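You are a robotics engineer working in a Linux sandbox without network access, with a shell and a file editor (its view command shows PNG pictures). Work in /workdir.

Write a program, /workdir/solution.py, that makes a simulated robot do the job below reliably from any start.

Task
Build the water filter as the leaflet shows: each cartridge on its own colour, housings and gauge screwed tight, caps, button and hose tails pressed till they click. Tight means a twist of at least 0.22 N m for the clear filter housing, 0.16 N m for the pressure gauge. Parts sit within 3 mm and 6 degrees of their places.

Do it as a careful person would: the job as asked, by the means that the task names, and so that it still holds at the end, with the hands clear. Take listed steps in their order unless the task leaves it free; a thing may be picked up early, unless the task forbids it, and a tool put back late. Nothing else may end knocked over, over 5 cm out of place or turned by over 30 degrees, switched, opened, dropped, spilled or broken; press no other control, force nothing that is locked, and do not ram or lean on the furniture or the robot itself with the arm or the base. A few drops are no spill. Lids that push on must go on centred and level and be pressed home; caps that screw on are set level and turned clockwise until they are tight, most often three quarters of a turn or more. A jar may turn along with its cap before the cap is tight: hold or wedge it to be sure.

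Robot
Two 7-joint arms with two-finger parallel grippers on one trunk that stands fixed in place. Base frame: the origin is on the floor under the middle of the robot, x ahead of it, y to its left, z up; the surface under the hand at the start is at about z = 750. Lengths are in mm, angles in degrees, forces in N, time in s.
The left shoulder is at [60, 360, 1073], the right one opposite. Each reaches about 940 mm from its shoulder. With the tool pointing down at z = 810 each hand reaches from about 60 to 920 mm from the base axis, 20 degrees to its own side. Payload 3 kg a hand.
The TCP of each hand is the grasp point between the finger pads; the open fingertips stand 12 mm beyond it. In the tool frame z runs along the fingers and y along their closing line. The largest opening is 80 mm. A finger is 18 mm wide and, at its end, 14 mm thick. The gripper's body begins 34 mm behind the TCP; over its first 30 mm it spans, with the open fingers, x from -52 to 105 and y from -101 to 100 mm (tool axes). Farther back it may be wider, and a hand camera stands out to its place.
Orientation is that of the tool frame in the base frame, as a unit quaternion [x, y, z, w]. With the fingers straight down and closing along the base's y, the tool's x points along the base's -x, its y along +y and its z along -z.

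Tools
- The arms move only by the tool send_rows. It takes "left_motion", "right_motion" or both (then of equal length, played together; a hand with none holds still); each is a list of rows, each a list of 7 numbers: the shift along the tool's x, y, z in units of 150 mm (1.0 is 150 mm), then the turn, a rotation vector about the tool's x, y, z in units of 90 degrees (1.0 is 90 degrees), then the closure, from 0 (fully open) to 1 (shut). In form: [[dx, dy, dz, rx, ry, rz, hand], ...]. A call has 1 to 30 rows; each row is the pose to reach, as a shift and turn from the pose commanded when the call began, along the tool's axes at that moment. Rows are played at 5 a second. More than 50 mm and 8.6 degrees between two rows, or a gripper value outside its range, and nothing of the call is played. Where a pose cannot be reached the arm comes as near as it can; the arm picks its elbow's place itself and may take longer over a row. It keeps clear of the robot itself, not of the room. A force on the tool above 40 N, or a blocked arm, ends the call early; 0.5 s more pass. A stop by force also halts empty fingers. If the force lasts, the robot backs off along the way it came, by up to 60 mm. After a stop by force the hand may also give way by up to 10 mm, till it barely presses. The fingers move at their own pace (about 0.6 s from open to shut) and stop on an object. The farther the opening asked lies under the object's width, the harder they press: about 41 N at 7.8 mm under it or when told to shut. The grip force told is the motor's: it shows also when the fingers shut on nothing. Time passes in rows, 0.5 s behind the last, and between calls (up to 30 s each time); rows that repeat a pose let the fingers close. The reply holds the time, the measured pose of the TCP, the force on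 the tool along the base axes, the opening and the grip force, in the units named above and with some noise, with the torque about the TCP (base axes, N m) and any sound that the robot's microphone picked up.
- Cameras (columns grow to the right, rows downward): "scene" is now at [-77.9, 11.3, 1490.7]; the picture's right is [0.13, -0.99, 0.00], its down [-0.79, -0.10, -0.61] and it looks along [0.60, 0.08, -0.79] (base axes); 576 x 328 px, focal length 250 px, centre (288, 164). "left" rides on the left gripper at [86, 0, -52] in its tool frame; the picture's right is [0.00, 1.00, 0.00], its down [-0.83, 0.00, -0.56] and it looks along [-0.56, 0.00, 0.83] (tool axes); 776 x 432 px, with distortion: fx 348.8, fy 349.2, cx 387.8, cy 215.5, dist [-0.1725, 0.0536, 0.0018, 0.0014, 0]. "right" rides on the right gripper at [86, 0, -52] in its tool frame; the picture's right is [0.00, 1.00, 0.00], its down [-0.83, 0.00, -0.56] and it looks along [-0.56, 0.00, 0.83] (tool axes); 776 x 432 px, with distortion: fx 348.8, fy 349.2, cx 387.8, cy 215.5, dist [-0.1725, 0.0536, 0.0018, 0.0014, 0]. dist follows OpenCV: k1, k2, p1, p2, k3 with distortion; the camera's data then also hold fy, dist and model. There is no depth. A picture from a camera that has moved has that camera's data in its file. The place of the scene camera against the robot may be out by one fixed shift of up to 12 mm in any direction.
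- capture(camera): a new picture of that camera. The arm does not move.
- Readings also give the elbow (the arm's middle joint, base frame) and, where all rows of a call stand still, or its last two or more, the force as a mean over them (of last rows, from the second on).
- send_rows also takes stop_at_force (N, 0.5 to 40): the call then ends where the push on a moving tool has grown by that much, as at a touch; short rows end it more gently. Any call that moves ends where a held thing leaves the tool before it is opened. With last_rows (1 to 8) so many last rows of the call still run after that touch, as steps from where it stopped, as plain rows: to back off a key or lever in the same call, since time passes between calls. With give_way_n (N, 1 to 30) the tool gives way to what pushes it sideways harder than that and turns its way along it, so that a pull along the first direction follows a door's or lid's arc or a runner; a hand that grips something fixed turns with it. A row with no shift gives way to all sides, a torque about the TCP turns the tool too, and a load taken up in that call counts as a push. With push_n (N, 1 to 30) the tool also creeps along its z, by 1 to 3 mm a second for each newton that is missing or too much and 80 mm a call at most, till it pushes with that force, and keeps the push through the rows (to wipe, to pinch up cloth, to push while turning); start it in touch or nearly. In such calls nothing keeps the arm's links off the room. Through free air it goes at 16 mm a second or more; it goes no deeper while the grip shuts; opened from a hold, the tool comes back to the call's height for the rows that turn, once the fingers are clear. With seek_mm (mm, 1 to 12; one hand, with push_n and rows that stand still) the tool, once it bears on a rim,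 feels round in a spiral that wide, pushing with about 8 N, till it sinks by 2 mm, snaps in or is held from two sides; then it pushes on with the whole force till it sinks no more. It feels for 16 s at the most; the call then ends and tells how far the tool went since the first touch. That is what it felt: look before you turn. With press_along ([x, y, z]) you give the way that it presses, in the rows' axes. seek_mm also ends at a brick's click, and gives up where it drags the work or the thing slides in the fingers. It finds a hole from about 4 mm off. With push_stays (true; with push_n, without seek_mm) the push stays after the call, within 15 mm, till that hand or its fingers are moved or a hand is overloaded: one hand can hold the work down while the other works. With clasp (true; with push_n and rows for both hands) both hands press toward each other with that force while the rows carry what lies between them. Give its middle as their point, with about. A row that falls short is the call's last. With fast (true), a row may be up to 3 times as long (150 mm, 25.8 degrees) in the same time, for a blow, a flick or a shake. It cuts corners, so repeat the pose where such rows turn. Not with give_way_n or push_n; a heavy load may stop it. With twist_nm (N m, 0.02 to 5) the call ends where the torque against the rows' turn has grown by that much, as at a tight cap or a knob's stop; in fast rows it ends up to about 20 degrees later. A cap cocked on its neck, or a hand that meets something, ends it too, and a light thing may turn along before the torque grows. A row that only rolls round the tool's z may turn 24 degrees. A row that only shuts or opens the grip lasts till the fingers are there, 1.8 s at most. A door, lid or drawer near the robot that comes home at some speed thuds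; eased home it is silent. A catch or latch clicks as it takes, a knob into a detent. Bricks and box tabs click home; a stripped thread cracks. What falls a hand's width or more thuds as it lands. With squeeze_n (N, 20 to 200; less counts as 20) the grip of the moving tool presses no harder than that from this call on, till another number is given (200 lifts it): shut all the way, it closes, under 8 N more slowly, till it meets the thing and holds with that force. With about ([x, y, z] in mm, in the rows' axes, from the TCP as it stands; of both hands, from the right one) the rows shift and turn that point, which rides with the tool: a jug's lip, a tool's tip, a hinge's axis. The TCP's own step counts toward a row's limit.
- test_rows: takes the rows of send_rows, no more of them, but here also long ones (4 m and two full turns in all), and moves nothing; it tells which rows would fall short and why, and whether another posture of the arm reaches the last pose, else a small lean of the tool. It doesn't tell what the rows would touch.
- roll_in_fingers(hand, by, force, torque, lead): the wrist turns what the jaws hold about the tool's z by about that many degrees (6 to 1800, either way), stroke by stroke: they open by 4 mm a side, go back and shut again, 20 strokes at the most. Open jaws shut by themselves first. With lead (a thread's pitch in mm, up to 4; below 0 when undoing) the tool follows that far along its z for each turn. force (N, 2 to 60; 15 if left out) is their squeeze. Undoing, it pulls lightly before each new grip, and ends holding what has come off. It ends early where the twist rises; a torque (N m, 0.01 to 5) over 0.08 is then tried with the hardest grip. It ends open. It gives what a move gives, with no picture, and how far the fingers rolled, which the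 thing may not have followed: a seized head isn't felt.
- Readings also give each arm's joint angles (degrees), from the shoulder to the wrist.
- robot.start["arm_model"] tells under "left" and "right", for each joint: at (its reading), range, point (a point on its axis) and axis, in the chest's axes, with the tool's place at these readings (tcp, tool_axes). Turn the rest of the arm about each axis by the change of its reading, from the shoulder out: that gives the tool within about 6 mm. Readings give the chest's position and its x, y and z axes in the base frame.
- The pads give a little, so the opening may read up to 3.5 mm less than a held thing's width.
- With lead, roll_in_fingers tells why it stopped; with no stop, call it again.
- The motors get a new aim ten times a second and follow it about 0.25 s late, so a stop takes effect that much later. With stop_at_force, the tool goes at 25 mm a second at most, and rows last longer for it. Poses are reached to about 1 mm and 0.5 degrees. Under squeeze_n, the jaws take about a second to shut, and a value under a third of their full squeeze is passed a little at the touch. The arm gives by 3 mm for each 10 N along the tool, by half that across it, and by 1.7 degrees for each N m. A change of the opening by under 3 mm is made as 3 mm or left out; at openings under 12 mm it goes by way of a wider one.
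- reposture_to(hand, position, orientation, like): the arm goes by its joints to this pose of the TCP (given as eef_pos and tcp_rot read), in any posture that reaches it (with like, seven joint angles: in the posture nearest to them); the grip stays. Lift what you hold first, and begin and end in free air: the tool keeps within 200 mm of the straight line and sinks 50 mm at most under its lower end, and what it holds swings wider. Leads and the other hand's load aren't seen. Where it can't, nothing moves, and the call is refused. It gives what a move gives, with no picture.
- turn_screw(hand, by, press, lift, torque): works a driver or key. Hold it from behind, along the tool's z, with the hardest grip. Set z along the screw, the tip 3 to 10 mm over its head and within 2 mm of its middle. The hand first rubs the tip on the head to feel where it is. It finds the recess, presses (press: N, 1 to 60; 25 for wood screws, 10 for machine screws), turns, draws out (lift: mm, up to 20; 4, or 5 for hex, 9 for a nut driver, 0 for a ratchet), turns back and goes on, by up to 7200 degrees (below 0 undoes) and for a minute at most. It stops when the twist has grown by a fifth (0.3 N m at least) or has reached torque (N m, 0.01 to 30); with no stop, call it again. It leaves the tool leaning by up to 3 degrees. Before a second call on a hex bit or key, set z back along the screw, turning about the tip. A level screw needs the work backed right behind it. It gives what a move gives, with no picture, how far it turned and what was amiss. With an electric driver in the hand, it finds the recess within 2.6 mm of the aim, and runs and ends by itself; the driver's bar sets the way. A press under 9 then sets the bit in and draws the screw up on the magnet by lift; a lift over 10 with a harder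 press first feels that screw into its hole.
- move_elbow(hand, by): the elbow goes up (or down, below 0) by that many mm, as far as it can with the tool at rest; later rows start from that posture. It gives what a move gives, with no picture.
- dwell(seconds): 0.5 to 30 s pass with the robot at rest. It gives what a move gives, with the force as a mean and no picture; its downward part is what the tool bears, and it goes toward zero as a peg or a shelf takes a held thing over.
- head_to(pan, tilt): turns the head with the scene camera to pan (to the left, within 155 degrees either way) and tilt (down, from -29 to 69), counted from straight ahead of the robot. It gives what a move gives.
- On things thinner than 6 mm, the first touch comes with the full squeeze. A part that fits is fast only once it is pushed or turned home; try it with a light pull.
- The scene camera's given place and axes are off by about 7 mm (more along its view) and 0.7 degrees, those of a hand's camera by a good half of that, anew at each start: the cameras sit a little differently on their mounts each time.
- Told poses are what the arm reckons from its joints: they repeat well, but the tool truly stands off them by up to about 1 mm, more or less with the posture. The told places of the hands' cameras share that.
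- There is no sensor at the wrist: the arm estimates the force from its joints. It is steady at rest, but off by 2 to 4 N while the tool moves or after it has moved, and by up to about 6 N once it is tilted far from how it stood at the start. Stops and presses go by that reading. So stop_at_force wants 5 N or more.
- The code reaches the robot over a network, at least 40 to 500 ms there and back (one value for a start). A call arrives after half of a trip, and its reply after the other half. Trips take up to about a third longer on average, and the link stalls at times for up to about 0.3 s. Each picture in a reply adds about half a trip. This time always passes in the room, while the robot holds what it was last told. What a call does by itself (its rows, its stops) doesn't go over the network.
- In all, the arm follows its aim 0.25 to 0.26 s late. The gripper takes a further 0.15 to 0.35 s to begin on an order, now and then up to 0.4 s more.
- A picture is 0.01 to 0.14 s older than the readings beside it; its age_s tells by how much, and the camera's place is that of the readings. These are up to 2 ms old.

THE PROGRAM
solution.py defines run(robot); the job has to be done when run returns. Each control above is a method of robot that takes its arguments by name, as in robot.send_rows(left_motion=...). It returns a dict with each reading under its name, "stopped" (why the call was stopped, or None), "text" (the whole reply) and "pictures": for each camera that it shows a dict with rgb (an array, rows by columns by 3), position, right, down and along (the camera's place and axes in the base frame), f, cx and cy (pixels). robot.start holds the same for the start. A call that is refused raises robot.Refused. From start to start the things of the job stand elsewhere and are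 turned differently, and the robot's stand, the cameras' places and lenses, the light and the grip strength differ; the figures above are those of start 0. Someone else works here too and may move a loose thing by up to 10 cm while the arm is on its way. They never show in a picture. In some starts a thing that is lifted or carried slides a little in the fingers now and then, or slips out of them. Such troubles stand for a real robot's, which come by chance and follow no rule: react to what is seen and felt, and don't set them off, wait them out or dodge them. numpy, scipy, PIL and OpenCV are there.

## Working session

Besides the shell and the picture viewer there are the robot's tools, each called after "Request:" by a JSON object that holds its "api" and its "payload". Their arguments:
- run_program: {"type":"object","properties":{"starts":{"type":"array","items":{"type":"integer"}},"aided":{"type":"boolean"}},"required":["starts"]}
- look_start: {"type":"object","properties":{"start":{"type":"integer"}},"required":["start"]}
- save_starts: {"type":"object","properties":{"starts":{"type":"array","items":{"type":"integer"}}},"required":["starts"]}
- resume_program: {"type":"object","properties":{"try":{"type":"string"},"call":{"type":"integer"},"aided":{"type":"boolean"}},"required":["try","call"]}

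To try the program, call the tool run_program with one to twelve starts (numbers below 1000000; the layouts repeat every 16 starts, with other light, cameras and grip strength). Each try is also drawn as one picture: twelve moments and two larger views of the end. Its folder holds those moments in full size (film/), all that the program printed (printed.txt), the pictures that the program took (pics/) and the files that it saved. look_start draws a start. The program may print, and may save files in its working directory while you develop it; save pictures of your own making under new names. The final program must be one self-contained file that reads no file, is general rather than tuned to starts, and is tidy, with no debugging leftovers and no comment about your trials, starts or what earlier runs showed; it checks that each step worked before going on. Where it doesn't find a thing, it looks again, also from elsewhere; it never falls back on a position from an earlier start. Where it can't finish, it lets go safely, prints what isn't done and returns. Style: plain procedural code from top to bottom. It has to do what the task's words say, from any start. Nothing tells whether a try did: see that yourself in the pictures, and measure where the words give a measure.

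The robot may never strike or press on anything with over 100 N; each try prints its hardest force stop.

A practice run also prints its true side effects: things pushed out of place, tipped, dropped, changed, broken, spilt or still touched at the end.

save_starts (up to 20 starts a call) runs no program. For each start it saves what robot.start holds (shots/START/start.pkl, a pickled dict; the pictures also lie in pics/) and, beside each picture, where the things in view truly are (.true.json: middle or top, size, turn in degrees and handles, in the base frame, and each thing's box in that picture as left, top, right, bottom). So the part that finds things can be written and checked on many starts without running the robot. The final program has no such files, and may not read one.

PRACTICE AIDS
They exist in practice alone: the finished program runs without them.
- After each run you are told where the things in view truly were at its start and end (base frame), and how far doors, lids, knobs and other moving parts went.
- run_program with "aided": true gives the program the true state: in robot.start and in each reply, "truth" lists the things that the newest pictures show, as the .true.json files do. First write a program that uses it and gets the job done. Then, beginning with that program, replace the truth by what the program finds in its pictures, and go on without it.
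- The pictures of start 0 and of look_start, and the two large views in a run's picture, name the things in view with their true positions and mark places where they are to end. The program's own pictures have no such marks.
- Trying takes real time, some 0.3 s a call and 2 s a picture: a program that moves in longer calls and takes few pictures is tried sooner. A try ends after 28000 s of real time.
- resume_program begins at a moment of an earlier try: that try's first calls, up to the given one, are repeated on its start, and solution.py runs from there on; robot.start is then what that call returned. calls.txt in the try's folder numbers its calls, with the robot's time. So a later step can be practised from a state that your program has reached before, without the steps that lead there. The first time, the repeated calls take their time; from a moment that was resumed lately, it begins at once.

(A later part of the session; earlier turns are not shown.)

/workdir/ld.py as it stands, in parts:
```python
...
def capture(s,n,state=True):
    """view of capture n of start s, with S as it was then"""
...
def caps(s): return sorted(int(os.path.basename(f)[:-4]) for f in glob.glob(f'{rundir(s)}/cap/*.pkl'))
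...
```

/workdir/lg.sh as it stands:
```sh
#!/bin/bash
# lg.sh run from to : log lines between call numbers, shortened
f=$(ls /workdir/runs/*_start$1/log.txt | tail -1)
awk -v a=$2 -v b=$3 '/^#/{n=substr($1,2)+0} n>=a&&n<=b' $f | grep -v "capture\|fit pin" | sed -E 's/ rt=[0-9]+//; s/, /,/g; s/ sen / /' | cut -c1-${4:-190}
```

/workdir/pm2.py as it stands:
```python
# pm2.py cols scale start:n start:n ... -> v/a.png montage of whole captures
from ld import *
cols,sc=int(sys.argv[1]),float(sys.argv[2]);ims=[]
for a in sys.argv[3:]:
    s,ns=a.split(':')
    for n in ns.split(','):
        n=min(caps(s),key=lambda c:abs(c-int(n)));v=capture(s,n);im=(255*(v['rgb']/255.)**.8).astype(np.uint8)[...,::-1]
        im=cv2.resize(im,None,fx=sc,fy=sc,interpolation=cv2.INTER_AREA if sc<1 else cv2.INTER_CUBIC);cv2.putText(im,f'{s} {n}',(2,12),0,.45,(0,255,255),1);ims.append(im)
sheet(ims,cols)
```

Request:
{"api": "run_program", "payload": {"starts": [236,231,252,224,226,228,229,232,233,234,237,238], "aided": true}}

```text
start 236: the program ran to its end; ended at 1580 s after 693 calls; force stops 2, the hardest at 40 N; side effects: none; picture: runs/027_start236/film.png
truly, at the start (base frame, mm): blue filter base middle [537.0, 19.0, 790.0], turned -89.0 degrees; red sealing ring middle [410.0, -293.0, 772.0], turned -89.0 degrees; white sediment cartridge middle [511.0, 257.0, 810.0], turned -178.0 degrees; red sealing ring middle [502.0, -292.0, 772.0], turned -89.0 degrees; black carbon cartridge middle [632.0, 189.0, 810.0], turned -79.0 degrees; red sealing ring middle [594.0, -290.0, 772.0], turned -89.0 degrees; orange resin cartridge middle [499.0, 206.0, 810.0], turned 1.0 degrees; brass hose tail middle [457.0, 205.0, 766.0], turned -68.0 degrees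; brass hose tail middle [417.0, 154.0, 766.0], turned -47.0 degrees; yellow air vent button middle [325.0, 321.0, 760.0], turned -83.0 degrees; pressure gauge middle [332.0, -220.0, 764.0], turned -3.0 degrees; green end cap middle [367.0, -145.0, 764.0], turned -115.0 degrees; green end cap middle [405.0, -192.0, 764.0], turned 146.0 degrees; green end cap middle [605.0, -178.0, 764.0], turned -165.0 degrees; clear filter housing middle [414.0, 356.0, 784.0], turned -98.0 degrees; clear filter housing middle [367.0, 41.0, 784.0], turned -146.0 degrees
truly, at the end (base frame, mm): blue filter base middle [535.0, 19.0, 790.0], turned -89.0 degrees; red sealing ring middle [557.0, -67.0, 790.0], turned -73.0 degrees; white sediment cartridge middle [555.0, 104.0, 856.0], turned -179.0 degrees; red sealing ring middle [556.0, 20.0, 790.0], turned 57.0 degrees; black carbon cartridge middle [556.0, 19.0, 856.0], turned -79.0 degrees; orange resin cartridge middle [557.0, -66.0, 856.0], turned 7.0 degrees; brass hose tail middle [494.0, -90.0, 806.0], turned -148.0 degrees; yellow air vent button middle [493.0, -24.0, 796.0], turned -89.0 degrees; pressure gauge middle [492.0, 61.0, 802.0], turned -4.0 degrees; green end cap middle [557.0, -66.0, 909.0], turned -114.0 degrees; clear filter housing middle [557.0, -66.0, 868.0], turned 130.0 degrees; clear filter housing middle [556.0, 19.0, 868.0], turned -93.0 degrees; clear filter housing middle [556.0, 104.0, 868.0], turned 61.0 degrees; clothes peg jaw middle [550.0, -679.0, 860.0], turned to -0.0 degrees (shut 0.0, open 18.0); clothes peg middle [561.0, -679.0, 860.0], turned -89.0 degrees; clothes peg jaw middle [589.0, -679.0, 860.0], turned to -0.0 degrees (shut 0.0, open 18.0)
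truly, parts that move: clothes peg jaw turns from 0 (shut) to 18 (open) degrees: -0 at the start, -0 to -0 on the way, -0 at the end; clothes peg jaw turns from 0 (shut) to 18 (open) degrees: -0 at the start, -0 to -0 on the way, -0 at the end
Trying again because the right hand does not get to [294. 310. 821.].
Trying again because the ring has slipped.
Trying again because the fingers did not get the ring.
Trying again because the fingers did not get the cap.
The water filter is built.

start 231: the program ran to its end; ended at 1484 s after 660 calls; force stops 0; side effects: none; picture: runs/027_start231/film.png
truly, at the start (base frame, mm): blue filter base middle [530.0, 10.0, 790.0], turned -90.0 degrees; red sealing ring middle [398.0, -300.0, 772.0], turned -90.0 degrees; white sediment cartridge middle [541.0, 197.0, 810.0], turned 154.0 degrees; red sealing ring middle [490.0, -300.0, 772.0], turned -90.0 degrees; black carbon cartridge middle [613.0, 224.0, 810.0], turned -163.0 degrees; red sealing ring middle [582.0, -300.0, 772.0], turned -90.0 degrees; orange resin cartridge middle [503.0, 294.0, 810.0], turned -145.0 degrees; brass hose tail middle [360.0, 256.0, 766.0], turned -177.0 degrees; brass hose tail middle [418.0, 215.0, 766.0], turned -45.0 degrees; yellow air vent button middle [326.0, 83.0, 760.0], turned -84.0 degrees; pressure gauge middle [415.0, -9.0, 772.0], turned 50.0 degrees; green end cap middle [372.0, -96.0, 764.0], turned -49.0 degrees; green end cap middle [508.0, -154.0, 764.0], turned 71.0 degrees; green end cap middle [663.0, -236.0, 757.0], turned 101.0 degrees; clear filter housing middle [396.0, 393.0, 783.0], turned 36.0 degrees; clear filter housing middle [411.0, 79.0, 785.0], turned -152.0 degrees
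truly, at the end (base frame, mm): blue filter base middle [529.0, 12.0, 790.0], turned -91.0 degrees; red sealing ring middle [549.0, -75.0, 790.0], turned -92.0 degrees; white sediment cartridge middle [553.0, 96.0, 856.0], turned 153.0 degrees; red sealing ring middle [550.0, 11.0, 790.0], turned -92.0 degrees; black carbon cartridge middle [551.0, 11.0, 856.0], turned -164.0 degrees; red sealing ring middle [553.0, 95.0, 790.0], turned -44.0 degrees; orange resin cartridge middle [549.0, -74.0, 856.0], turned -146.0 degrees; brass hose tail middle [489.0, 121.0, 806.0], turned -105.0 degrees; brass hose tail middle [484.0, -95.0, 806.0], turned 89.0 degrees; yellow air vent button middle [485.0, -30.0, 796.0], turned 105.0 degrees; pressure gauge middle [487.0, 55.0, 802.0], turned 153.0 degrees; green end cap middle [549.0, -74.0, 909.0], turned 68.0 degrees; clear filter housing middle [550.0, 11.0, 868.0], turned 107.0 degrees; clear filter housing middle [552.0, 96.0, 868.0], turned -156.0 degrees; clear filter housing middle [548.0, -74.0, 868.0], turned 105.0 degrees; clothes peg jaw middle [550.0, -679.0, 860.0], turned to -0.0 degrees (shut 0.0, open 18.0)
truly, parts that move: clothes peg jaw turns from 0 (shut) to 18 (open) degrees: -0 at the start, -0 to -0 on the way, -0 at the end
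Trying again because the ring has slipped.
The water filter is built.

start 252: the program ran to its end; ended at 1445 s after 654 calls; force stops 1, the hardest at 40 N; side effects: none; picture: runs/027_start252/film.png
truly, at the start (base frame, mm): blue filter base middle [537.0, 19.0, 790.0], turned -89.0 degrees; red sealing ring middle [410.0, -293.0, 772.0], turned -89.0 degrees; white sediment cartridge middle [511.0, 257.0, 810.0], turned -178.0 degrees; red sealing ring middle [502.0, -292.0, 772.0], turned -89.0 degrees; black carbon cartridge middle [632.0, 189.0, 810.0], turned -79.0 degrees; red sealing ring middle [594.0, -290.0, 772.0], turned -89.0 degrees; orange resin cartridge middle [499.0, 206.0, 810.0], turned 1.0 degrees; brass hose tail middle [457.0, 205.0, 766.0], turned -68.0 degrees; brass hose tail middle [417.0, 154.0, 766.0], turned -47.0 degrees; yellow air vent button middle [325.0, 321.0, 760.0], turned -83.0 degrees; pressure gauge middle [332.0, -220.0, 764.0], turned -3.0 degrees; green end cap middle [367.0, -145.0, 764.0], turned -115.0 degrees; green end cap middle [405.0, -192.0, 764.0], turned 146.0 degrees; green end cap middle [605.0, -178.0, 764.0], turned -165.0 degrees; clear filter housing middle [414.0, 356.0, 784.0], turned -98.0 degrees; clear filter housing middle [367.0, 41.0, 784.0], turned -146.0 degrees
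truly, at the end (base frame, mm): blue filter base middle [536.0, 19.0, 790.0], turned -91.0 degrees; red sealing ring middle [555.0, -66.0, 790.0], turned -71.0 degrees; white sediment cartridge middle [558.0, 104.0, 856.0], turned -179.0 degrees; red sealing ring middle [557.0, 19.0, 790.0], turned -89.0 degrees; black carbon cartridge middle [556.0, 18.0, 856.0], turned -79.0 degrees; orange resin cartridge middle [556.0, -67.0, 856.0], turned 0.0 degrees; brass hose tail middle [491.0, -89.0, 806.0], turned -119.0 degrees; brass hose tail middle [494.0, 127.0, 806.0], turned -121.0 degrees; yellow air vent button middle [492.0, -23.0, 796.0], turned -83.0 degrees; pressure gauge middle [493.0, 62.0, 802.0], turned -5.0 degrees; green end cap middle [556.0, -67.0, 909.0], turned -115.0 degrees; green end cap middle [556.0, 18.0, 909.0], turned 145.0 degrees; green end cap middle [558.0, 104.0, 909.0], turned -166.0 degrees; clear filter housing middle [556.0, -66.0, 868.0], turned 130.0 degrees; clear filter housing middle [557.0, 19.0, 868.0], turned -94.0 degrees; clear filter housing middle [557.0, 104.0, 868.0], turned 62.0 degrees
Trying again because the right hand does not get to [294. 308. 820.].
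The water filter is built.

start 224: the program ran to its end; ended at 1614 s after 680 calls; force stops 0; side effects: none; picture: runs/027_start224/film.png
truly, at the start (base frame, mm): blue filter base middle [564.0, 43.0, 790.0], turned 95.0 degrees; red sealing ring middle [398.0, -250.0, 772.0], turned -90.0 degrees; white sediment cartridge middle [423.0, 427.0, 810.0], turned 132.0 degrees; red sealing ring middle [490.0, -250.0, 772.0], turned -90.0 degrees; black carbon cartridge middle [601.0, 307.0, 810.0], turned -173.0 degrees; red sealing ring middle [582.0, -250.0, 772.0], turned -90.0 degrees; orange resin cartridge middle [418.0, 19.0, 810.0], turned 58.0 degrees; brass hose tail middle [434.0, -84.0, 766.0], turned -46.0 degrees; yellow air vent button middle [386.0, 319.0, 766.0], turned 132.0 degrees; pressure gauge middle [337.0, -332.0, 766.0], turned 172.0 degrees; green end cap middle [493.0, -142.0, 764.0], turned -58.0 degrees; green end cap middle [367.0, -102.0, 764.0], turned 37.0 degrees; green end cap middle [663.0, -138.0, 757.0], turned 153.0 degrees; clear filter housing middle [354.0, 384.0, 784.0], turned -15.0 degrees; clear filter housing middle [374.0, 119.0, 784.0], turned -124.0 degrees; clear filter housing middle [571.0, 432.0, 784.0], turned -15.0 degrees
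truly, at the end (base frame, mm): blue filter base middle [563.0, 40.0, 790.0], turned 96.0 degrees; red sealing ring middle [532.0, 122.0, 790.0], turned -58.0 degrees; white sediment cartridge middle [553.0, -46.0, 856.0], turned 132.0 degrees; red sealing ring middle [542.0, 39.0, 790.0], turned -90.0 degrees; black carbon cartridge middle [543.0, 39.0, 856.0], turned -173.0 degrees; red sealing ring middle [551.0, -46.0, 790.0], turned -71.0 degrees; orange resin cartridge middle [534.0, 123.0, 856.0], turned 58.0 degrees; brass hose tail middle [594.0, 152.0, 806.0], turned 92.0 degrees; brass hose tail middle [618.0, -62.0, 806.0], turned -115.0 degrees; yellow air vent button middle [601.0, 87.0, 796.0], turned 103.0 degrees; pressure gauge middle [611.0, 3.0, 802.0], turned 134.0 degrees; green end cap middle [553.0, -46.0, 909.0], turned -58.0 degrees; green end cap middle [543.0, 39.0, 909.0], turned 37.0 degrees; green end cap middle [534.0, 123.0, 909.0], turned 153.0 degrees; clear filter housing middle [552.0, -46.0, 868.0], turned -138.0 degrees; clear filter housing middle [533.0, 123.0, 868.0], turned -35.0 degrees
truly, parts that move: clothes peg jaw turns from 0 (shut) to 18 (open) degrees: -0 at the start, -0 to -0 on the way, -0 at the end; tumble dryer water tank slides from 0 (shut) to 200 (open) mm: 0 at the start, 0 to 0 on the way, 0 at the end; clothes peg jaw turns from 0 (shut) to 18 (open) degrees: -0 at the start, -0 to -0 on the way, -0 at the end; clothes peg jaw turns from 0 (shut) to 18 (open) degrees: -0 at the start, -0 to -0 on the way, -0 at the end
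The water filter is built.

start 226: the program ran to its end; ended at 1533 s after 633 calls; force stops 0; side effects: none; picture: runs/027_start226/film.png
truly, at the start (base frame, mm): blue filter base middle [525.0, 12.0, 790.0], turned -91.0 degrees; red sealing ring middle [390.0, -296.0, 772.0], turned -91.0 degrees; white sediment cartridge middle [539.0, 351.0, 810.0], turned -83.0 degrees; red sealing ring middle [482.0, -297.0, 772.0], turned -91.0 degrees; black carbon cartridge middle [653.0, 174.0, 803.0], turned 50.0 degrees; red sealing ring middle [574.0, -298.0, 772.0], turned -91.0 degrees; orange resin cartridge middle [540.0, 202.0, 810.0], turned 25.0 degrees; brass hose tail middle [358.0, 280.0, 766.0], turned 53.0 degrees; brass hose tail middle [417.0, -134.0, 766.0], turned 47.0 degrees; yellow air vent button middle [431.0, 170.0, 766.0], turned 169.0 degrees; pressure gauge middle [414.0, -57.0, 772.0], turned -146.0 degrees; green end cap middle [336.0, -21.0, 763.0], turned 94.0 degrees; green end cap middle [443.0, -177.0, 764.0], turned 54.0 degrees; green end cap middle [660.0, -205.0, 757.0], turned -16.0 degrees; clear filter housing middle [362.0, 72.0, 784.0], turned 55.0 degrees; clear filter housing middle [455.0, 357.0, 784.0], turned -17.0 degrees
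truly, at the end (base frame, mm): blue filter base middle [523.0, 11.0, 790.0], turned -91.0 degrees; red sealing ring middle [542.0, -76.0, 790.0], turned -95.0 degrees; white sediment cartridge middle [546.0, 96.0, 856.0], turned -78.0 degrees; red sealing ring middle [543.0, 10.0, 790.0], turned -86.0 degrees; black carbon cartridge middle [544.0, 10.0, 856.0], turned 50.0 degrees; orange resin cartridge middle [541.0, -75.0, 856.0], turned 25.0 degrees; brass hose tail middle [477.0, -96.0, 806.0], turned -118.0 degrees; brass hose tail middle [482.0, 120.0, 806.0], turned 91.0 degrees; yellow air vent button middle [479.0, -31.0, 796.0], turned 168.0 degrees; pressure gauge middle [481.0, 54.0, 802.0], turned -147.0 degrees; green end cap middle [541.0, -75.0, 909.0], turned 80.0 degrees; green end cap middle [544.0, 10.0, 909.0], turned 53.0 degrees; green end cap middle [546.0, 96.0, 909.0], turned -16.0 degrees; clear filter housing middle [546.0, 95.0, 868.0], turned -71.0 degrees; clear filter housing middle [544.0, 10.0, 868.0], turned 107.0 degrees; clear filter housing middle [542.0, -75.0, 868.0], turned 107.0 degrees
Trying again because the ring has slipped.
The water filter is built.

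start 228: the program ran to its end; ended at 3642 s after 1305 calls; force stops 0; side effects: filter housing on the floor; picture: runs/027_start228/film.png
truly, at the start (base frame, mm): blue filter base middle [530.0, 110.0, 790.0], turned -90.0 degrees; red sealing ring middle [398.0, -200.0, 772.0], turned -90.0 degrees; white sediment cartridge middle [497.0, 547.0, 766.0], turned -5.0 degrees; red sealing ring middle [490.0, -200.0, 772.0], turned -90.0 degrees; black carbon cartridge middle [703.0, 411.0, 767.0], turned -84.0 degrees; red sealing ring middle [582.0, -200.0, 772.0], turned -90.0 degrees; orange resin cartridge middle [407.0, 9.0, 810.0], turned -169.0 degrees; brass hose tail middle [405.0, 115.0, 766.0], turned 29.0 degrees; brass hose tail middle [461.0, -54.0, 766.0], turned -86.0 degrees; yellow air vent button middle [335.0, 376.0, 758.0], turned 143.0 degrees; pressure gauge middle [351.0, 78.0, 772.0], turned -135.0 degrees; green end cap middle [413.0, -55.0, 764.0], turned -162.0 degrees; green end cap middle [332.0, -16.0, 757.0], turned 157.0 degrees; green end cap middle [668.0, -181.0, 757.0], turned -5.0 degrees; clear filter housing middle [327.0, 614.0, 777.0], turned -79.0 degrees; clear filter housing middle [325.0, 219.0, 781.0], turned -127.0 degrees
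truly, at the end (base frame, mm): blue filter base middle [528.0, 112.0, 790.0], turned -93.0 degrees; red sealing ring middle [544.0, 26.0, 790.0], turned -75.0 degrees; white sediment cartridge middle [553.0, 196.0, 856.0], turned 178.0 degrees; red sealing ring middle [549.0, 110.0, 790.0], turned -93.0 degrees; black carbon cartridge middle [550.0, 111.0, 856.0], turned -122.0 degrees; red sealing ring middle [554.0, 195.0, 790.0], turned -94.0 degrees; orange resin cartridge middle [545.0, 26.0, 856.0], turned -171.0 degrees; brass hose tail middle [490.0, 222.0, 806.0], turned -93.0 degrees; brass hose tail middle [480.0, 6.0, 806.0], turned 30.0 degrees; yellow air vent button middle [483.0, 71.0, 796.0], turned 142.0 degrees; pressure gauge middle [487.0, 156.0, 802.0], turned -32.0 degrees; green end cap middle [545.0, 26.0, 909.0], turned 155.0 degrees; green end cap middle [550.0, 111.0, 909.0], turned -6.0 degrees; clear filter housing middle [553.0, 196.0, 868.0], turned -165.0 degrees; clear filter housing middle [549.0, 111.0, 868.0], turned -76.0 degrees; clear filter housing middle [629.0, 915.0, 27.0], turned -138.0 degrees
Trying again because the housing is not where it was.
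Trying again because the housing is not where it was.
Trying again because the housing is not where it was.
Trying again because the fingers did not get the housing.
Trying again because the housing is not where it was.
Trying again because the housing is not where it was.
Trying again because the housing is not where it was.
Trying again because the housing is not where it was.
Trying again because the housing is not where it was.
Trying again because the housing is not where it was.
Trying again because the housing is not where it was.
Trying again because the housing is not to be seen.
Trying again because the housing is not to be seen.
Trying again because the housing is not to be seen.
Trying again because the housing is not to be seen.
Stopped because the housing is not to be seen. Not done: housing (orange)

start 229: the program ran to its end; ended at 1373 s after 627 calls; force stops 1, the hardest at 40 N; side effects: none; picture: runs/027_start229/film.png
truly, at the start (base frame, mm): blue filter base middle [481.0, 51.0, 790.0], turned -78.0 degrees; red sealing ring middle [353.0, -289.0, 772.0], turned -90.0 degrees; white sediment cartridge middle [450.0, 255.0, 810.0], turned 104.0 degrees; red sealing ring middle [445.0, -290.0, 772.0], turned -90.0 degrees; black carbon cartridge middle [565.0, 258.0, 810.0], turned -7.0 degrees; red sealing ring middle [537.0, -290.0, 772.0], turned -90.0 degrees; orange resin cartridge middle [398.0, 268.0, 810.0], turned -13.0 degrees; brass hose tail middle [330.0, 189.0, 766.0], turned -82.0 degrees; brass hose tail middle [333.0, 117.0, 766.0], turned -98.0 degrees; yellow air vent button middle [330.0, -6.0, 766.0], turned 113.0 degrees; pressure gauge middle [380.0, -151.0, 772.0], turned 86.0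 degrees; green end cap middle [329.0, -134.0, 764.0], turned -172.0 degrees; green end cap middle [467.0, -149.0, 764.0], turned 166.0 degrees; green end cap middle [597.0, -200.0, 762.0], turned 164.0 degrees; clear filter housing middle [322.0, 340.0, 784.0], turned 12.0 degrees; clear filter housing middle [431.0, 403.0, 783.0], turned 40.0 degrees
truly, at the end (base frame, mm): blue filter base middle [481.0, 50.0, 790.0], turned -78.0 degrees; red sealing ring middle [518.0, -29.0, 790.0], turned -92.0 degrees; white sediment cartridge middle [485.0, 137.0, 856.0], turned 104.0 degrees; red sealing ring middle [502.0, 54.0, 790.0], turned -60.0 degrees; black carbon cartridge middle [501.0, 54.0, 856.0], turned -7.0 degrees; orange resin cartridge middle [518.0, -29.0, 856.0], turned -13.0 degrees; brass hose tail middle [460.0, -65.0, 806.0], turned -117.0 degrees; brass hose tail middle [417.0, 147.0, 806.0], turned -149.0 degrees; yellow air vent button middle [447.0, 0.0, 796.0], turned 112.0 degrees; pressure gauge middle [430.0, 83.0, 802.0], turned 86.0 degrees; green end cap middle [501.0, 54.0, 909.0], turned -172.0 degrees; green end cap middle [485.0, 137.0, 909.0], turned 167.0 degrees; green end cap middle [518.0, -29.0, 909.0], turned -43.0 degrees; clear filter housing middle [518.0, -29.0, 868.0], turned -72.0 degrees; clear filter housing middle [501.0, 54.0, 868.0], turned 108.0 degrees; clear filter housing middle [484.0, 137.0, 868.0], turned 106.0 degrees
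The water filter is built.

start 232: the program ran to its end; ended at 1496 s after 678 calls; force stops 0; side effects: none; picture: runs/027_start232/film.png
truly, at the start (base frame, mm): blue filter base middle [525.0, 36.0, 790.0], turned -104.0 degrees; red sealing ring middle [398.0, -250.0, 772.0], turned -90.0 degrees; white sediment cartridge middle [370.0, 106.0, 810.0], turned -156.0 degrees; red sealing ring middle [490.0, -250.0, 772.0], turned -90.0 degrees; black carbon cartridge middle [560.0, 219.0, 810.0], turned 169.0 degrees; red sealing ring middle [582.0, -250.0, 772.0], turned -90.0 degrees; orange resin cartridge middle [401.0, 355.0, 810.0], turned 54.0 degrees; brass hose tail middle [335.0, 344.0, 761.0], turned -164.0 degrees; brass hose tail middle [353.0, 42.0, 766.0], turned -52.0 degrees; yellow air vent button middle [393.0, -64.0, 766.0], turned -138.0 degrees; pressure gauge middle [499.0, 254.0, 772.0], turned 143.0 degrees; green end cap middle [330.0, -27.0, 757.0], turned 73.0 degrees; green end cap middle [340.0, -152.0, 763.0], turned 33.0 degrees; green end cap middle [664.0, -227.0, 757.0], turned -105.0 degrees; clear filter housing middle [331.0, 195.0, 782.0], turned -126.0 degrees; clear filter housing middle [499.0, 344.0, 785.0], turned -32.0 degrees
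truly, at the end (base frame, mm): blue filter base middle [526.0, 36.0, 790.0], turned -104.0 degrees; red sealing ring middle [526.0, -52.0, 790.0], turned -48.0 degrees; white sediment cartridge middle [568.0, 113.0, 856.0], turned -165.0 degrees; red sealing ring middle [547.0, 30.0, 790.0], turned -90.0 degrees; black carbon cartridge middle [547.0, 31.0, 856.0], turned 168.0 degrees; orange resin cartridge middle [526.0, -52.0, 856.0], turned 53.0 degrees; brass hose tail middle [511.0, 151.0, 806.0], turned -110.0 degrees; brass hose tail middle [459.0, -59.0, 806.0], turned 116.0 degrees; yellow air vent button middle [474.0, 5.0, 796.0], turned -137.0 degrees; pressure gauge middle [495.0, 87.0, 802.0], turned 143.0 degrees; green end cap middle [547.0, 31.0, 909.0], turned 73.0 degrees; green end cap middle [526.0, -52.0, 909.0], turned 27.0 degrees; clear filter housing middle [526.0, -52.0, 868.0], turned -94.0 degrees; clear filter housing middle [567.0, 113.0, 868.0], turned 132.0 degrees; clear filter housing middle [547.0, 31.0, 868.0], turned 91.0 degrees; clothes peg jaw middle [550.0, -629.0, 860.0], turned to -0.0 degrees (shut 0.0, open 18.0)
truly, parts that move: clothes peg jaw turns from 0 (shut) to 18 (open) degrees: -0 at the start, -0 to -0 on the way, -0 at the end
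Trying again because the ring has slipped.
Trying again because the fingers did not get the ring.
The water filter is built.

start 233: the program ran to its end; ended at 1631 s after 625 calls; force stops 1, the hardest at 40 N; side effects: none; picture: runs/027_start233/film.png
truly, at the start (base frame, mm): blue filter base middle [530.0, 110.0, 790.0], turned -90.0 degrees; red sealing ring middle [398.0, -200.0, 772.0], turned -90.0 degrees; white sediment cartridge middle [398.0, 203.0, 810.0], turned -95.0 degrees; red sealing ring middle [490.0, -200.0, 772.0], turned -90.0 degrees; black carbon cartridge middle [616.0, 292.0, 810.0], turned 164.0 degrees; red sealing ring middle [582.0, -200.0, 772.0], turned -90.0 degrees; orange resin cartridge middle [422.0, 277.0, 810.0], turned -17.0 degrees; brass hose tail middle [377.0, 252.0, 766.0], turned -57.0 degrees; brass hose tail middle [388.0, -40.0, 766.0], turned -135.0 degrees; pressure gauge middle [377.0, 111.0, 772.0], turned -34.0 degrees; green end cap middle [335.0, -53.0, 761.0], turned -160.0 degrees; green end cap middle [432.0, -62.0, 764.0], turned -78.0 degrees; green end cap middle [609.0, -89.0, 764.0], turned 135.0 degrees; clear filter housing middle [401.0, 400.0, 785.0], turned 79.0 degrees; clear filter housing middle [495.0, 288.0, 833.0], turned 86.0 degrees; clear filter housing middle [620.0, 390.0, 784.0], turned 63.0 degrees
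truly, at the end (base frame, mm): blue filter base middle [533.0, 105.0, 790.0], turned -89.0 degrees; red sealing ring middle [555.0, 22.0, 790.0], turned -89.0 degrees; white sediment cartridge middle [552.0, 191.0, 856.0], turned -77.0 degrees; black carbon cartridge middle [553.0, 105.0, 856.0], turned 167.0 degrees; orange resin cartridge middle [555.0, 21.0, 856.0], turned -14.0 degrees; brass hose tail middle [492.0, -3.0, 806.0], turned -118.0 degrees; pressure gauge middle [489.0, 147.0, 802.0], turned -29.0 degrees; clear filter housing middle [555.0, 21.0, 868.0], turned 107.0 degrees; clear filter housing middle [552.0, 191.0, 868.0], turned 80.0 degrees; clear filter housing middle [554.0, 106.0, 868.0], turned 111.0 degrees; clothes peg jaw middle [550.0, -579.0, 860.0], turned to -0.0 degrees (shut 0.0, open 18.0); clothes peg middle [561.0, -579.0, 860.0], turned -89.0 degrees; clothes peg middle [549.0, -668.0, 860.0], turned -85.0 degrees; clothes peg jaw middle [588.0, -579.0, 860.0], turned to -0.0 degrees (shut 0.0, open 18.0); clothes peg jaw middle [582.0, -665.0, 860.0], turned to -0.0 degrees (shut 0.0, open 18.0); clothes peg middle [599.0, -579.0, 860.0], turned -92.0 degrees
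truly, parts that move: clothes peg jaw turns from 0 (shut) to 18 (open) degrees: -0 at the start, -0 to -0 on the way, -0 at the end; clothes peg jaw turns from 0 (shut) to 18 (open) degrees: -0 at the start, -0 to -0 on the way, -0 at the end; clothes peg jaw turns from 0 (shut) to 18 (open) degrees: -0 at the start, -0 to -0 on the way, -0 at the end
The water filter is built.

start 234: the program ran to its end; ended at 1491 s after 623 calls; force stops 0; side effects: none; picture: runs/027_start234/film.png
truly, at the start (base frame, mm): blue filter base middle [656.0, 37.0, 790.0], turned -92.0 degrees; red sealing ring middle [498.0, -250.0, 772.0], turned -90.0 degrees; white sediment cartridge middle [528.0, 486.0, 766.0], turned 0.0 degrees; red sealing ring middle [590.0, -250.0, 772.0], turned -90.0 degrees; black carbon cartridge middle [730.0, 309.0, 810.0], turned 72.0 degrees; red sealing ring middle [682.0, -250.0, 772.0], turned -90.0 degrees; orange resin cartridge middle [457.0, -14.0, 810.0], turned 32.0 degrees; brass hose tail middle [504.0, 147.0, 766.0], turned -58.0 degrees; brass hose tail middle [432.0, -214.0, 762.0], turned 179.0 degrees; yellow air vent button middle [553.0, 255.0, 766.0], turned 176.0 degrees; pressure gauge middle [467.0, -111.0, 772.0], turned 123.0 degrees; green end cap middle [515.0, 195.0, 764.0], turned -22.0 degrees; green end cap middle [559.0, -142.0, 764.0], turned 92.0 degrees; green end cap middle [746.0, -160.0, 761.0], turned 61.0 degrees; clear filter housing middle [477.0, 357.0, 785.0], turned 6.0 degrees; clear filter housing middle [616.0, 339.0, 785.0], turned 16.0 degrees
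truly, at the end (base frame, mm): blue filter base middle [659.0, 39.0, 790.0], turned -92.0 degrees; red sealing ring middle [676.0, -47.0, 790.0], turned -92.0 degrees; white sediment cartridge middle [684.0, 123.0, 856.0], turned -74.0 degrees; red sealing ring middle [683.0, 123.0, 790.0], turned -88.0 degrees; black carbon cartridge middle [680.0, 38.0, 856.0], turned 72.0 degrees; red sealing ring middle [680.0, 37.0, 790.0], turned -89.0 degrees; orange resin cartridge middle [677.0, -47.0, 856.0], turned 32.0 degrees; brass hose tail middle [612.0, -67.0, 806.0], turned -87.0 degrees; yellow air vent button middle [615.0, -2.0, 796.0], turned 174.0 degrees; pressure gauge middle [618.0, 83.0, 802.0], turned 18.0 degrees; green end cap middle [680.0, 38.0, 909.0], turned 92.0 degrees; green end cap middle [677.0, -47.0, 909.0], turned 76.0 degrees; clear filter housing middle [683.0, 123.0, 868.0], turned -54.0 degrees; clear filter housing middle [677.0, -47.0, 868.0], turned 82.0 degrees; clear filter housing middle [680.0, 38.0, 868.0], turned 107.0 degrees; clothes peg jaw middle [650.0, -629.0, 860.0], turned to -0.0 degrees (shut 0.0, open 18.0)
truly, parts that move: clothes peg jaw turns from 0 (shut) to 18 (open) degrees: -0 at the start, -0 to -0 on the way, -0 at the end
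The water filter is built.

start 237: the program ran to its end; ended at 1461 s after 668 calls; force stops 2, the hardest at 40 N; side effects: none; picture: runs/027_start237/film.png
truly, at the start (base frame, mm): blue filter base middle [499.0, -47.0, 790.0], turned -73.0 degrees; red sealing ring middle [348.0, -350.0, 772.0], turned -90.0 degrees; white sediment cartridge middle [398.0, 217.0, 810.0], turned 180.0 degrees; red sealing ring middle [440.0, -350.0, 772.0], turned -90.0 degrees; black carbon cartridge middle [497.0, 395.0, 767.0], turned 179.0 degrees; red sealing ring middle [532.0, -350.0, 772.0], turned -90.0 degrees; orange resin cartridge middle [314.0, -109.0, 810.0], turned 37.0 degrees; brass hose tail middle [293.0, 214.0, 764.0], turned -174.0 degrees; brass hose tail middle [333.0, 22.0, 766.0], turned 57.0 degrees; yellow air vent button middle [358.0, -196.0, 766.0], turned -120.0 degrees; pressure gauge middle [412.0, -229.0, 772.0], turned -7.0 degrees; green end cap middle [487.0, -228.0, 764.0], turned 119.0 degrees; green end cap middle [280.0, -38.0, 757.0], turned -143.0 degrees; green end cap middle [610.0, -251.0, 757.0], turned 158.0 degrees; clear filter housing middle [310.0, 286.0, 784.0], turned 55.0 degrees; clear filter housing middle [347.0, 104.0, 784.0], turned 101.0 degrees
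truly, at the end (base frame, mm): blue filter base middle [499.0, -50.0, 790.0], turned -73.0 degrees; red sealing ring middle [544.0, -125.0, 790.0], turned -88.0 degrees; white sediment cartridge middle [494.0, 37.0, 856.0], turned -180.0 degrees; red sealing ring middle [519.0, -44.0, 790.0], turned -65.0 degrees; black carbon cartridge middle [518.0, -44.0, 856.0], turned 42.0 degrees; red sealing ring middle [494.0, 37.0, 790.0], turned -87.0 degrees; orange resin cartridge middle [543.0, -125.0, 856.0], turned 37.0 degrees; brass hose tail middle [489.0, -166.0, 806.0], turned -139.0 degrees; brass hose tail middle [426.0, 41.0, 806.0], turned -92.0 degrees; yellow air vent button middle [470.0, -103.0, 796.0], turned -90.0 degrees; pressure gauge middle [445.0, -22.0, 802.0], turned -8.0 degrees; green end cap middle [518.0, -44.0, 909.0], turned 118.0 degrees; green end cap middle [543.0, -125.0, 909.0], turned -143.0 degrees; green end cap middle [494.0, 37.0, 909.0], turned 158.0 degrees; clear filter housing middle [494.0, 38.0, 868.0], turned -112.0 degrees; clear filter housing middle [519.0, -44.0, 868.0], turned -95.0 degrees
Trying again because the ring has slipped.
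The water filter is built.

start 238: the program ran to its end; ended at 1804 s after 686 calls; force stops 1, the hardest at 40 N; side effects: none; picture: runs/027_start238/film.png
truly, at the start (base frame, mm): blue filter base middle [480.0, 60.0, 790.0], turned -90.0 degrees; red sealing ring middle [348.0, -250.0, 772.0], turned -90.0 degrees; white sediment cartridge middle [440.0, 272.0, 810.0], turned -90.0 degrees; red sealing ring middle [440.0, -250.0, 772.0], turned -90.0 degrees; black carbon cartridge middle [607.0, 210.0, 803.0], turned 68.0 degrees; red sealing ring middle [532.0, -250.0, 772.0], turned -90.0 degrees; orange resin cartridge middle [383.0, 268.0, 810.0], turned 13.0 degrees; brass hose tail middle [451.0, 473.0, 758.0], turned -120.0 degrees; brass hose tail middle [308.0, 88.0, 766.0], turned 29.0 degrees; yellow air vent button middle [374.0, 47.0, 766.0], turned 90.0 degrees; pressure gauge middle [343.0, 205.0, 772.0], turned 28.0 degrees; green end cap middle [290.0, -108.0, 763.0], turned 105.0 degrees; green end cap middle [299.0, -166.0, 764.0], turned 44.0 degrees; green end cap middle [563.0, -133.0, 764.0], turned 128.0 degrees; clear filter housing middle [308.0, 308.0, 785.0], turned -27.0 degrees; clear filter housing middle [465.0, 343.0, 785.0], turned -28.0 degrees
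truly, at the end (base frame, mm): blue filter base middle [481.0, 57.0, 790.0], turned -89.0 degrees; red sealing ring middle [503.0, -27.0, 790.0], turned -91.0 degrees; white sediment cartridge middle [500.0, 142.0, 856.0], turned -90.0 degrees; red sealing ring middle [501.0, 57.0, 790.0], turned -74.0 degrees; black carbon cartridge middle [501.0, 57.0, 856.0], turned 69.0 degrees; orange resin cartridge middle [502.0, -28.0, 856.0], turned 15.0 degrees; brass hose tail middle [439.0, -51.0, 806.0], turned -150.0 degrees; brass hose tail middle [436.0, 165.0, 806.0], turned -107.0 degrees; yellow air vent button middle [438.0, 14.0, 796.0], turned 82.0 degrees; pressure gauge middle [437.0, 99.0, 802.0], turned 151.0 degrees; green end cap middle [502.0, -28.0, 909.0], turned 111.0 degrees; green end cap middle [501.0, 57.0, 909.0], turned 45.0 degrees; green end cap middle [500.0, 142.0, 909.0], turned 129.0 degrees; clear filter housing middle [500.0, 142.0, 868.0], turned -35.0 degrees; clear filter housing middle [502.0, 57.0, 868.0], turned 63.0 degrees; clear filter housing middle [503.0, -28.0, 868.0], turned 104.0 degrees
Trying again because the button is not where it was.
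Trying again because the gauge is not where it was.
Trying again because the gauge is not where it was.
The water filter is built.
```

```bash
cd /workdir; grep -n "^PLAN\|^TROUBLE\|thud" runs/027_start228/log.txt | sed -n '22,60p' | cut -c1-130; grep -h "^STOCK" runs/027_start228/log.txt | grep -o "housing\[[^;]*\|^STOCK" | tr '\n' ' ' | sed 's/STOCK/\n/g' | head -16
```

```text
900:PLAN #633 t=1632.0 housing>black: left end housing [551.0, 111.0, 867.0] tilt 4 cost 5 mount
908:TROUBLE #638 the housing is not where it was
920:PLAN #645 t=1674.9 housing>black: right side housing [313.0, 223.0, 778.0] tilt 95 cost 14 mount
1062:PLAN #758 t=1952.3 housing>orange: right end housing [545.0, 25.0, 869.0] tilt 4 cost 4 mount
1069:TROUBLE #762 the housing is not where it was
1123:PLAN #805 t=2084.4 housing>orange: right end housing [545.0, 26.0, 878.0] tilt 4 cost 5 mount
1130:TROUBLE #810 the fingers did not get the housing
1142:PLAN #817 t=2122.5 housing>orange: right end housing [546.0, 27.0, 869.0] tilt 4 cost 4 mount
1147:PLAN #820 t=2135.8 housing>orange: left end housing [550.0, 29.0, 869.0] tilt 0 cost 5 mount
1155:TROUBLE #825 the housing is not where it was
1211:PLAN #870 t=2279.0 housing>orange: left end housing [545.0, 26.0, 869.0] tilt 5 cost 5 mount
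1220:TROUBLE #876 the housing is not where it was
1272:PLAN #917 t=2419.7 housing>orange: left end housing [546.0, 25.0, 870.0] tilt 4 cost 5 mount
1280:TROUBLE #922 the housing is not where it was
1340:PLAN #971 t=2595.4 housing>orange: right end housing [544.0, 26.0, 869.0] tilt 5 cost 5 mount
1347:TROUBLE #975 the housing is not where it was
1406:PLAN #1023 t=2767.4 housing>orange: left end housing [544.0, 26.0, 868.0] tilt 5 cost 5 mount
1415:TROUBLE #1029 the housing is not where it was
1462:PLAN #1065 t=2912.5 housing>orange: right end housing [544.0, 26.0, 872.0] tilt 7 cost 5 mount
1470:TROUBLE #1070 the housing is not where it was
1482:PLAN #1077 t=2948.4 housing>orange: right end housing [544.0, 27.0, 871.0] tilt 5 cost 5 mount
1489:TROUBLE #1081 the housing is not where it was
1545:TROUBLE #1126 the housing is not to be seen
1599:TROUBLE #1171 the housing is not to be seen
1654:TROUBLE #1217 the housing is not to be seen
1706:TROUBLE #1260 the housing is not to be seen
1758:TROUBLE #1303 the housing is not to be seen

 housing[598 466 784]t90s0.68 housing[326 614 777]t90s0.55 
 housing[598 466 785]t90s0.70 housing[326 614 777]t90s0.64 
 housing[598 466 785]t90s0.70 housing[326 614 777]t90s0.62 
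 
 housing[313 223 778]t95s0.49 housing[551 111 867]t4s0.17 MISSING {} 
 housing[313 223 778]t95s0.49 MISSING {'housing': 1} 
 housing[545 25 869]t4s0.24 MISSING {} 
 
 housing[545 26 878]t4s0.23 MISSING {} 
 housing[546 27 869]t4s0.18 MISSING {} 
 
 housing[545 26 869]t5s0.17 MISSING {} 
 
 housing[546 25 870]t4s0.17 MISSING {} 
 
```

```bash
cd /workdir; grep "^PLAN\|^TROUBLE\|thud" runs/027_start228/log.txt | sed -n '1,22p' | cut -c1-130; grep -h "^STOCK" runs/027_start228/log.txt | head -1
```

```text
PLAN #104 t=293.5 button>button: right end button [335.0, 376.0, 758.0] tilt 0 cost 23 mount
PLAN #121 t=364.7 tail>in: left other tail [405.0, 114.0, 764.0] tilt 95 cost 57 STAGE
PLAN #135 t=407.1 tail>in: right side tail [535.0, -109.0, 766.0] tilt 100 cost 11 mount
PLAN #179 t=524.0 tail>out: left end orange [407.0, 9.0, 810.0] tilt 0 cost 0 STAGE
PLAN #190 t=554.3 tail>out: right other tail [461.0, -53.0, 764.0] tilt 98 cost 61 STAGE
PLAN #209 t=607.1 tail>out: left side tail [370.0, -110.0, 766.0] tilt 102 cost 8 mount
PLAN #247 t=705.0 gauge>gauge: right end gauge [351.0, 78.0, 771.0] tilt 0 cost 5 mount
PLAN #320 t=872.0 ring>white: right end ring [582.0, -200.0, 772.0] tilt 0 cost 7 mount
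PLAN #336 t=909.2 ring>black: right end ring [490.0, -200.0, 772.0] tilt 0 cost 7 mount
PLAN #352 t=943.9 ring>orange: right end ring [398.0, -200.0, 772.0] tilt 0 cost 10 mount
PLAN #368 t=979.5 white>white: left side white [497.0, 547.0, 764.0] tilt 90 cost 8 mount
PLAN #400 t=1065.4 black>black: left other black [703.0, 411.0, 766.0] tilt 90 cost 63 STAGE
#407 sen t=1087.7 rt=1909 stop_=7 L5 [694.9 410.9 786.0] F[-0.2 1.1 -0.9] T-0.07 o31.1 q3=14 q7=-10  heard: thud
PLAN #412 t=1103.3 black>black: left side black [745.0, 580.0, 767.0] tilt 91 cost 5 mount
PLAN #441 t=1174.3 orange>orange: right end orange [535.0, -110.0, 810.0] tilt 0 cost 0 mount
PLAN #457 t=1210.5 cap>white: right end cap [413.0, -55.0, 764.0] tilt 0 cost 0 mount
PLAN #473 t=1247.5 cap>black: right end cap [667.0, -181.0, 757.0] tilt 0 cost 0 mount
PLAN #489 t=1283.7 cap>orange: right end cap [332.0, -16.0, 757.0] tilt 0 cost 6 mount
PLAN #505 t=1318.6 housing>white: left side housing [326.0, 614.0, 777.0] tilt 90 cost 15 mount
PLAN #581 t=1504.0 housing>black: left side housing [598.0, 466.0, 785.0] tilt 90 cost 17 mount
TROUBLE #593 the housing is not where it was
PLAN #633 t=1632.0 housing>black: left end housing [551.0, 111.0, 867.0] tilt 4 cost 5 mount
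STOCK base[530 110 790]t0s0.80; ring[398 -200 772]t0s0.86; ring[490 -200 772]t0s0.86; ring[582 -200 772]t0s0.83; cap[332 -16 757]t0s0.74; cap[667 -181 757]t0s0.85; cap[413 -55 764]t0s0.62; orange[407 9 810]t0s0.88; black[702 411 766]t90s0.70; housing[598 466 784]t90s0.68; housing[326 614 777]t90s0.55; white[498 547 765]t90s0.78; tail[405 114 765]t100s0.62; tail[461 -53 765]t101s0.58; button[335 376 758]t0s0.62; gauge[351 78 772]t0s0.50 MISSING {'housing': 1}
```

View /workdir/runs/027_start228/film.png

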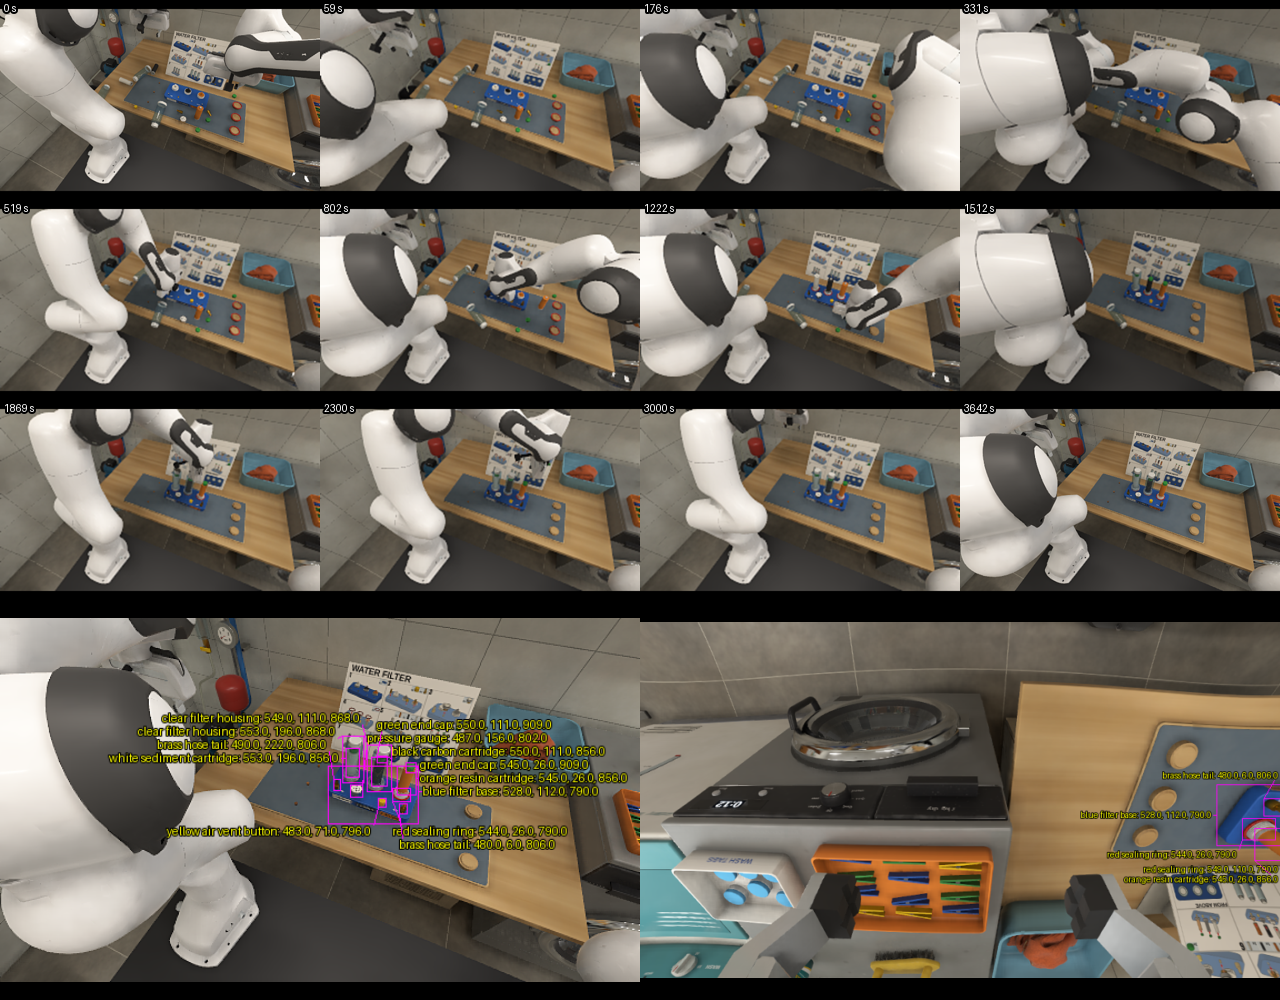

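```bash
cd /workdir; ./lg.sh 228 400 413 200 | sed -E 's/ q3=[-0-9]+ q7=[-0-9]+//' | cut -c1-150; python3 pm2.py 2 0.8 228:6,403,406,415; python3 - <<'E'
from ld import *
for n in (6,403,406,415):
    n=min(caps('228'),key=lambda c:abs(c-n));v=capture('228',n);print(n,[(t['name'][:12],t['centre'],t['yaw'],t.get('tilt')) for t in v['truth'] if 'housing' in t['name'] or 'black' in t['name']])
E
```

```text
  fit base  0.67/41 moved [0.1,-0.1,0.0] 0.0d ERR[-0.1 0.2 -0.0] tilt 0/0
  fit white  0.88/29 moved [-0.1,-0.0,-0.0] 0.3d 29 29 12 9 ERR[0.4 -0.1 0.0] tilt 0/0
seated white [-0.1,-0.0,-0.0] 0.31
PLAN #400 t=1065.4 black>black: left other black [703.0,411.0,766.0] tilt 90 cost 63 STAGE
#401 t=1073.4  R28 [300.4 -580.8 1117.3] F[0.6 0.8 0.5] T-0.05 o43.4 
#402 t=1078.6  L21 [695.2 411.8 825.6] F[-0.6 1.8 1.1] T-0.02 o46.9 
  fit black  0.68/32 moved [0.1,-0.4,-0.6] 0.5d ERR[-0.3 0.0 -1.4] tilt 90/90
#404 t=1083.3 stop_=7 L16 [695.6 411.1 765.8] F[1.3 2.4 0.6] T-0.01 o46.9 
#405 t=1085.2 squee=200 L1 [695.6 411.2 766.0] F[0.6 2.1 0.8] T-0.07 o31.1 
  fit black left 0.22/7 moved [-0.3,-0.2,1.0] 0.6d ERR[-0.6 0.1 0.1] tilt 90/90
#407 t=1087.7 stop_=7 L5 [694.9 410.9 786.0] F[-0.2 1.1 -0.9] T-0.07 o31.1  heard: thud
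#408 t=1094.8  L25 [738.1 582.0 792.6] F[-0.3 1.3 -0.8] T-0.05 o31.1 
#409 t=1098.0 stop_=7 L12 [738.3 581.9 766.9] F[-0.2 1.0 0.9] T0.08 o31.1 
#410 t=1099.6  L2 [738.3 582.2 768.3] F[0.1 1.2 1.6] T0.02 o43.4 
#411 t=1101.9 stop_=7 L7 [737.8 582.4 793.5] F[-0.2 1.9 -0.6] T-0.16 o43.4 
#412 t=1103.3  L3 [738.0 582.2 827.7] F[0.5 1.2 0.7] T-0.2 o43.4 
PLAN #412 t=1103.3 black>black: left side black [745.0,580.0,767.0] tilt 91 cost 5 mount
#413 t=1106.2  L6 [737.9 582.3 827.0] F[-0.3 1.1 0.9] T-0.14 o47.2 
6 [('black carbon', [703.0, 411.0, 767.0], -84.0, 90), ('clear filter', [327.0, 614.0, 777.0], -79.0, 90), ('clear filter', [325.0, 219.0, 781.0], -127.0, 99)]
403 [('black carbon', [703.0, 411.0, 767.0], -84.0, 90), ('clear filter', [327.0, 614.0, 777.0], -79.0, 90), ('clear filter', [313.0, 222.0, 779.0], -89.0, 95)]
406 [('black carbon', [703.0, 409.0, 766.0], -106.0, 90), ('clear filter', [327.0, 614.0, 777.0], -79.0, 90), ('clear filter', [313.0, 222.0, 779.0], -89.0, 95)]
414 [('black carbon', [746.0, 579.0, 767.0], -105.0, 90), ('clear filter', [327.0, 614.0, 777.0], -79.0, 90), ('clear filter', [313.0, 222.0, 779.0], -89.0, 95)]
```

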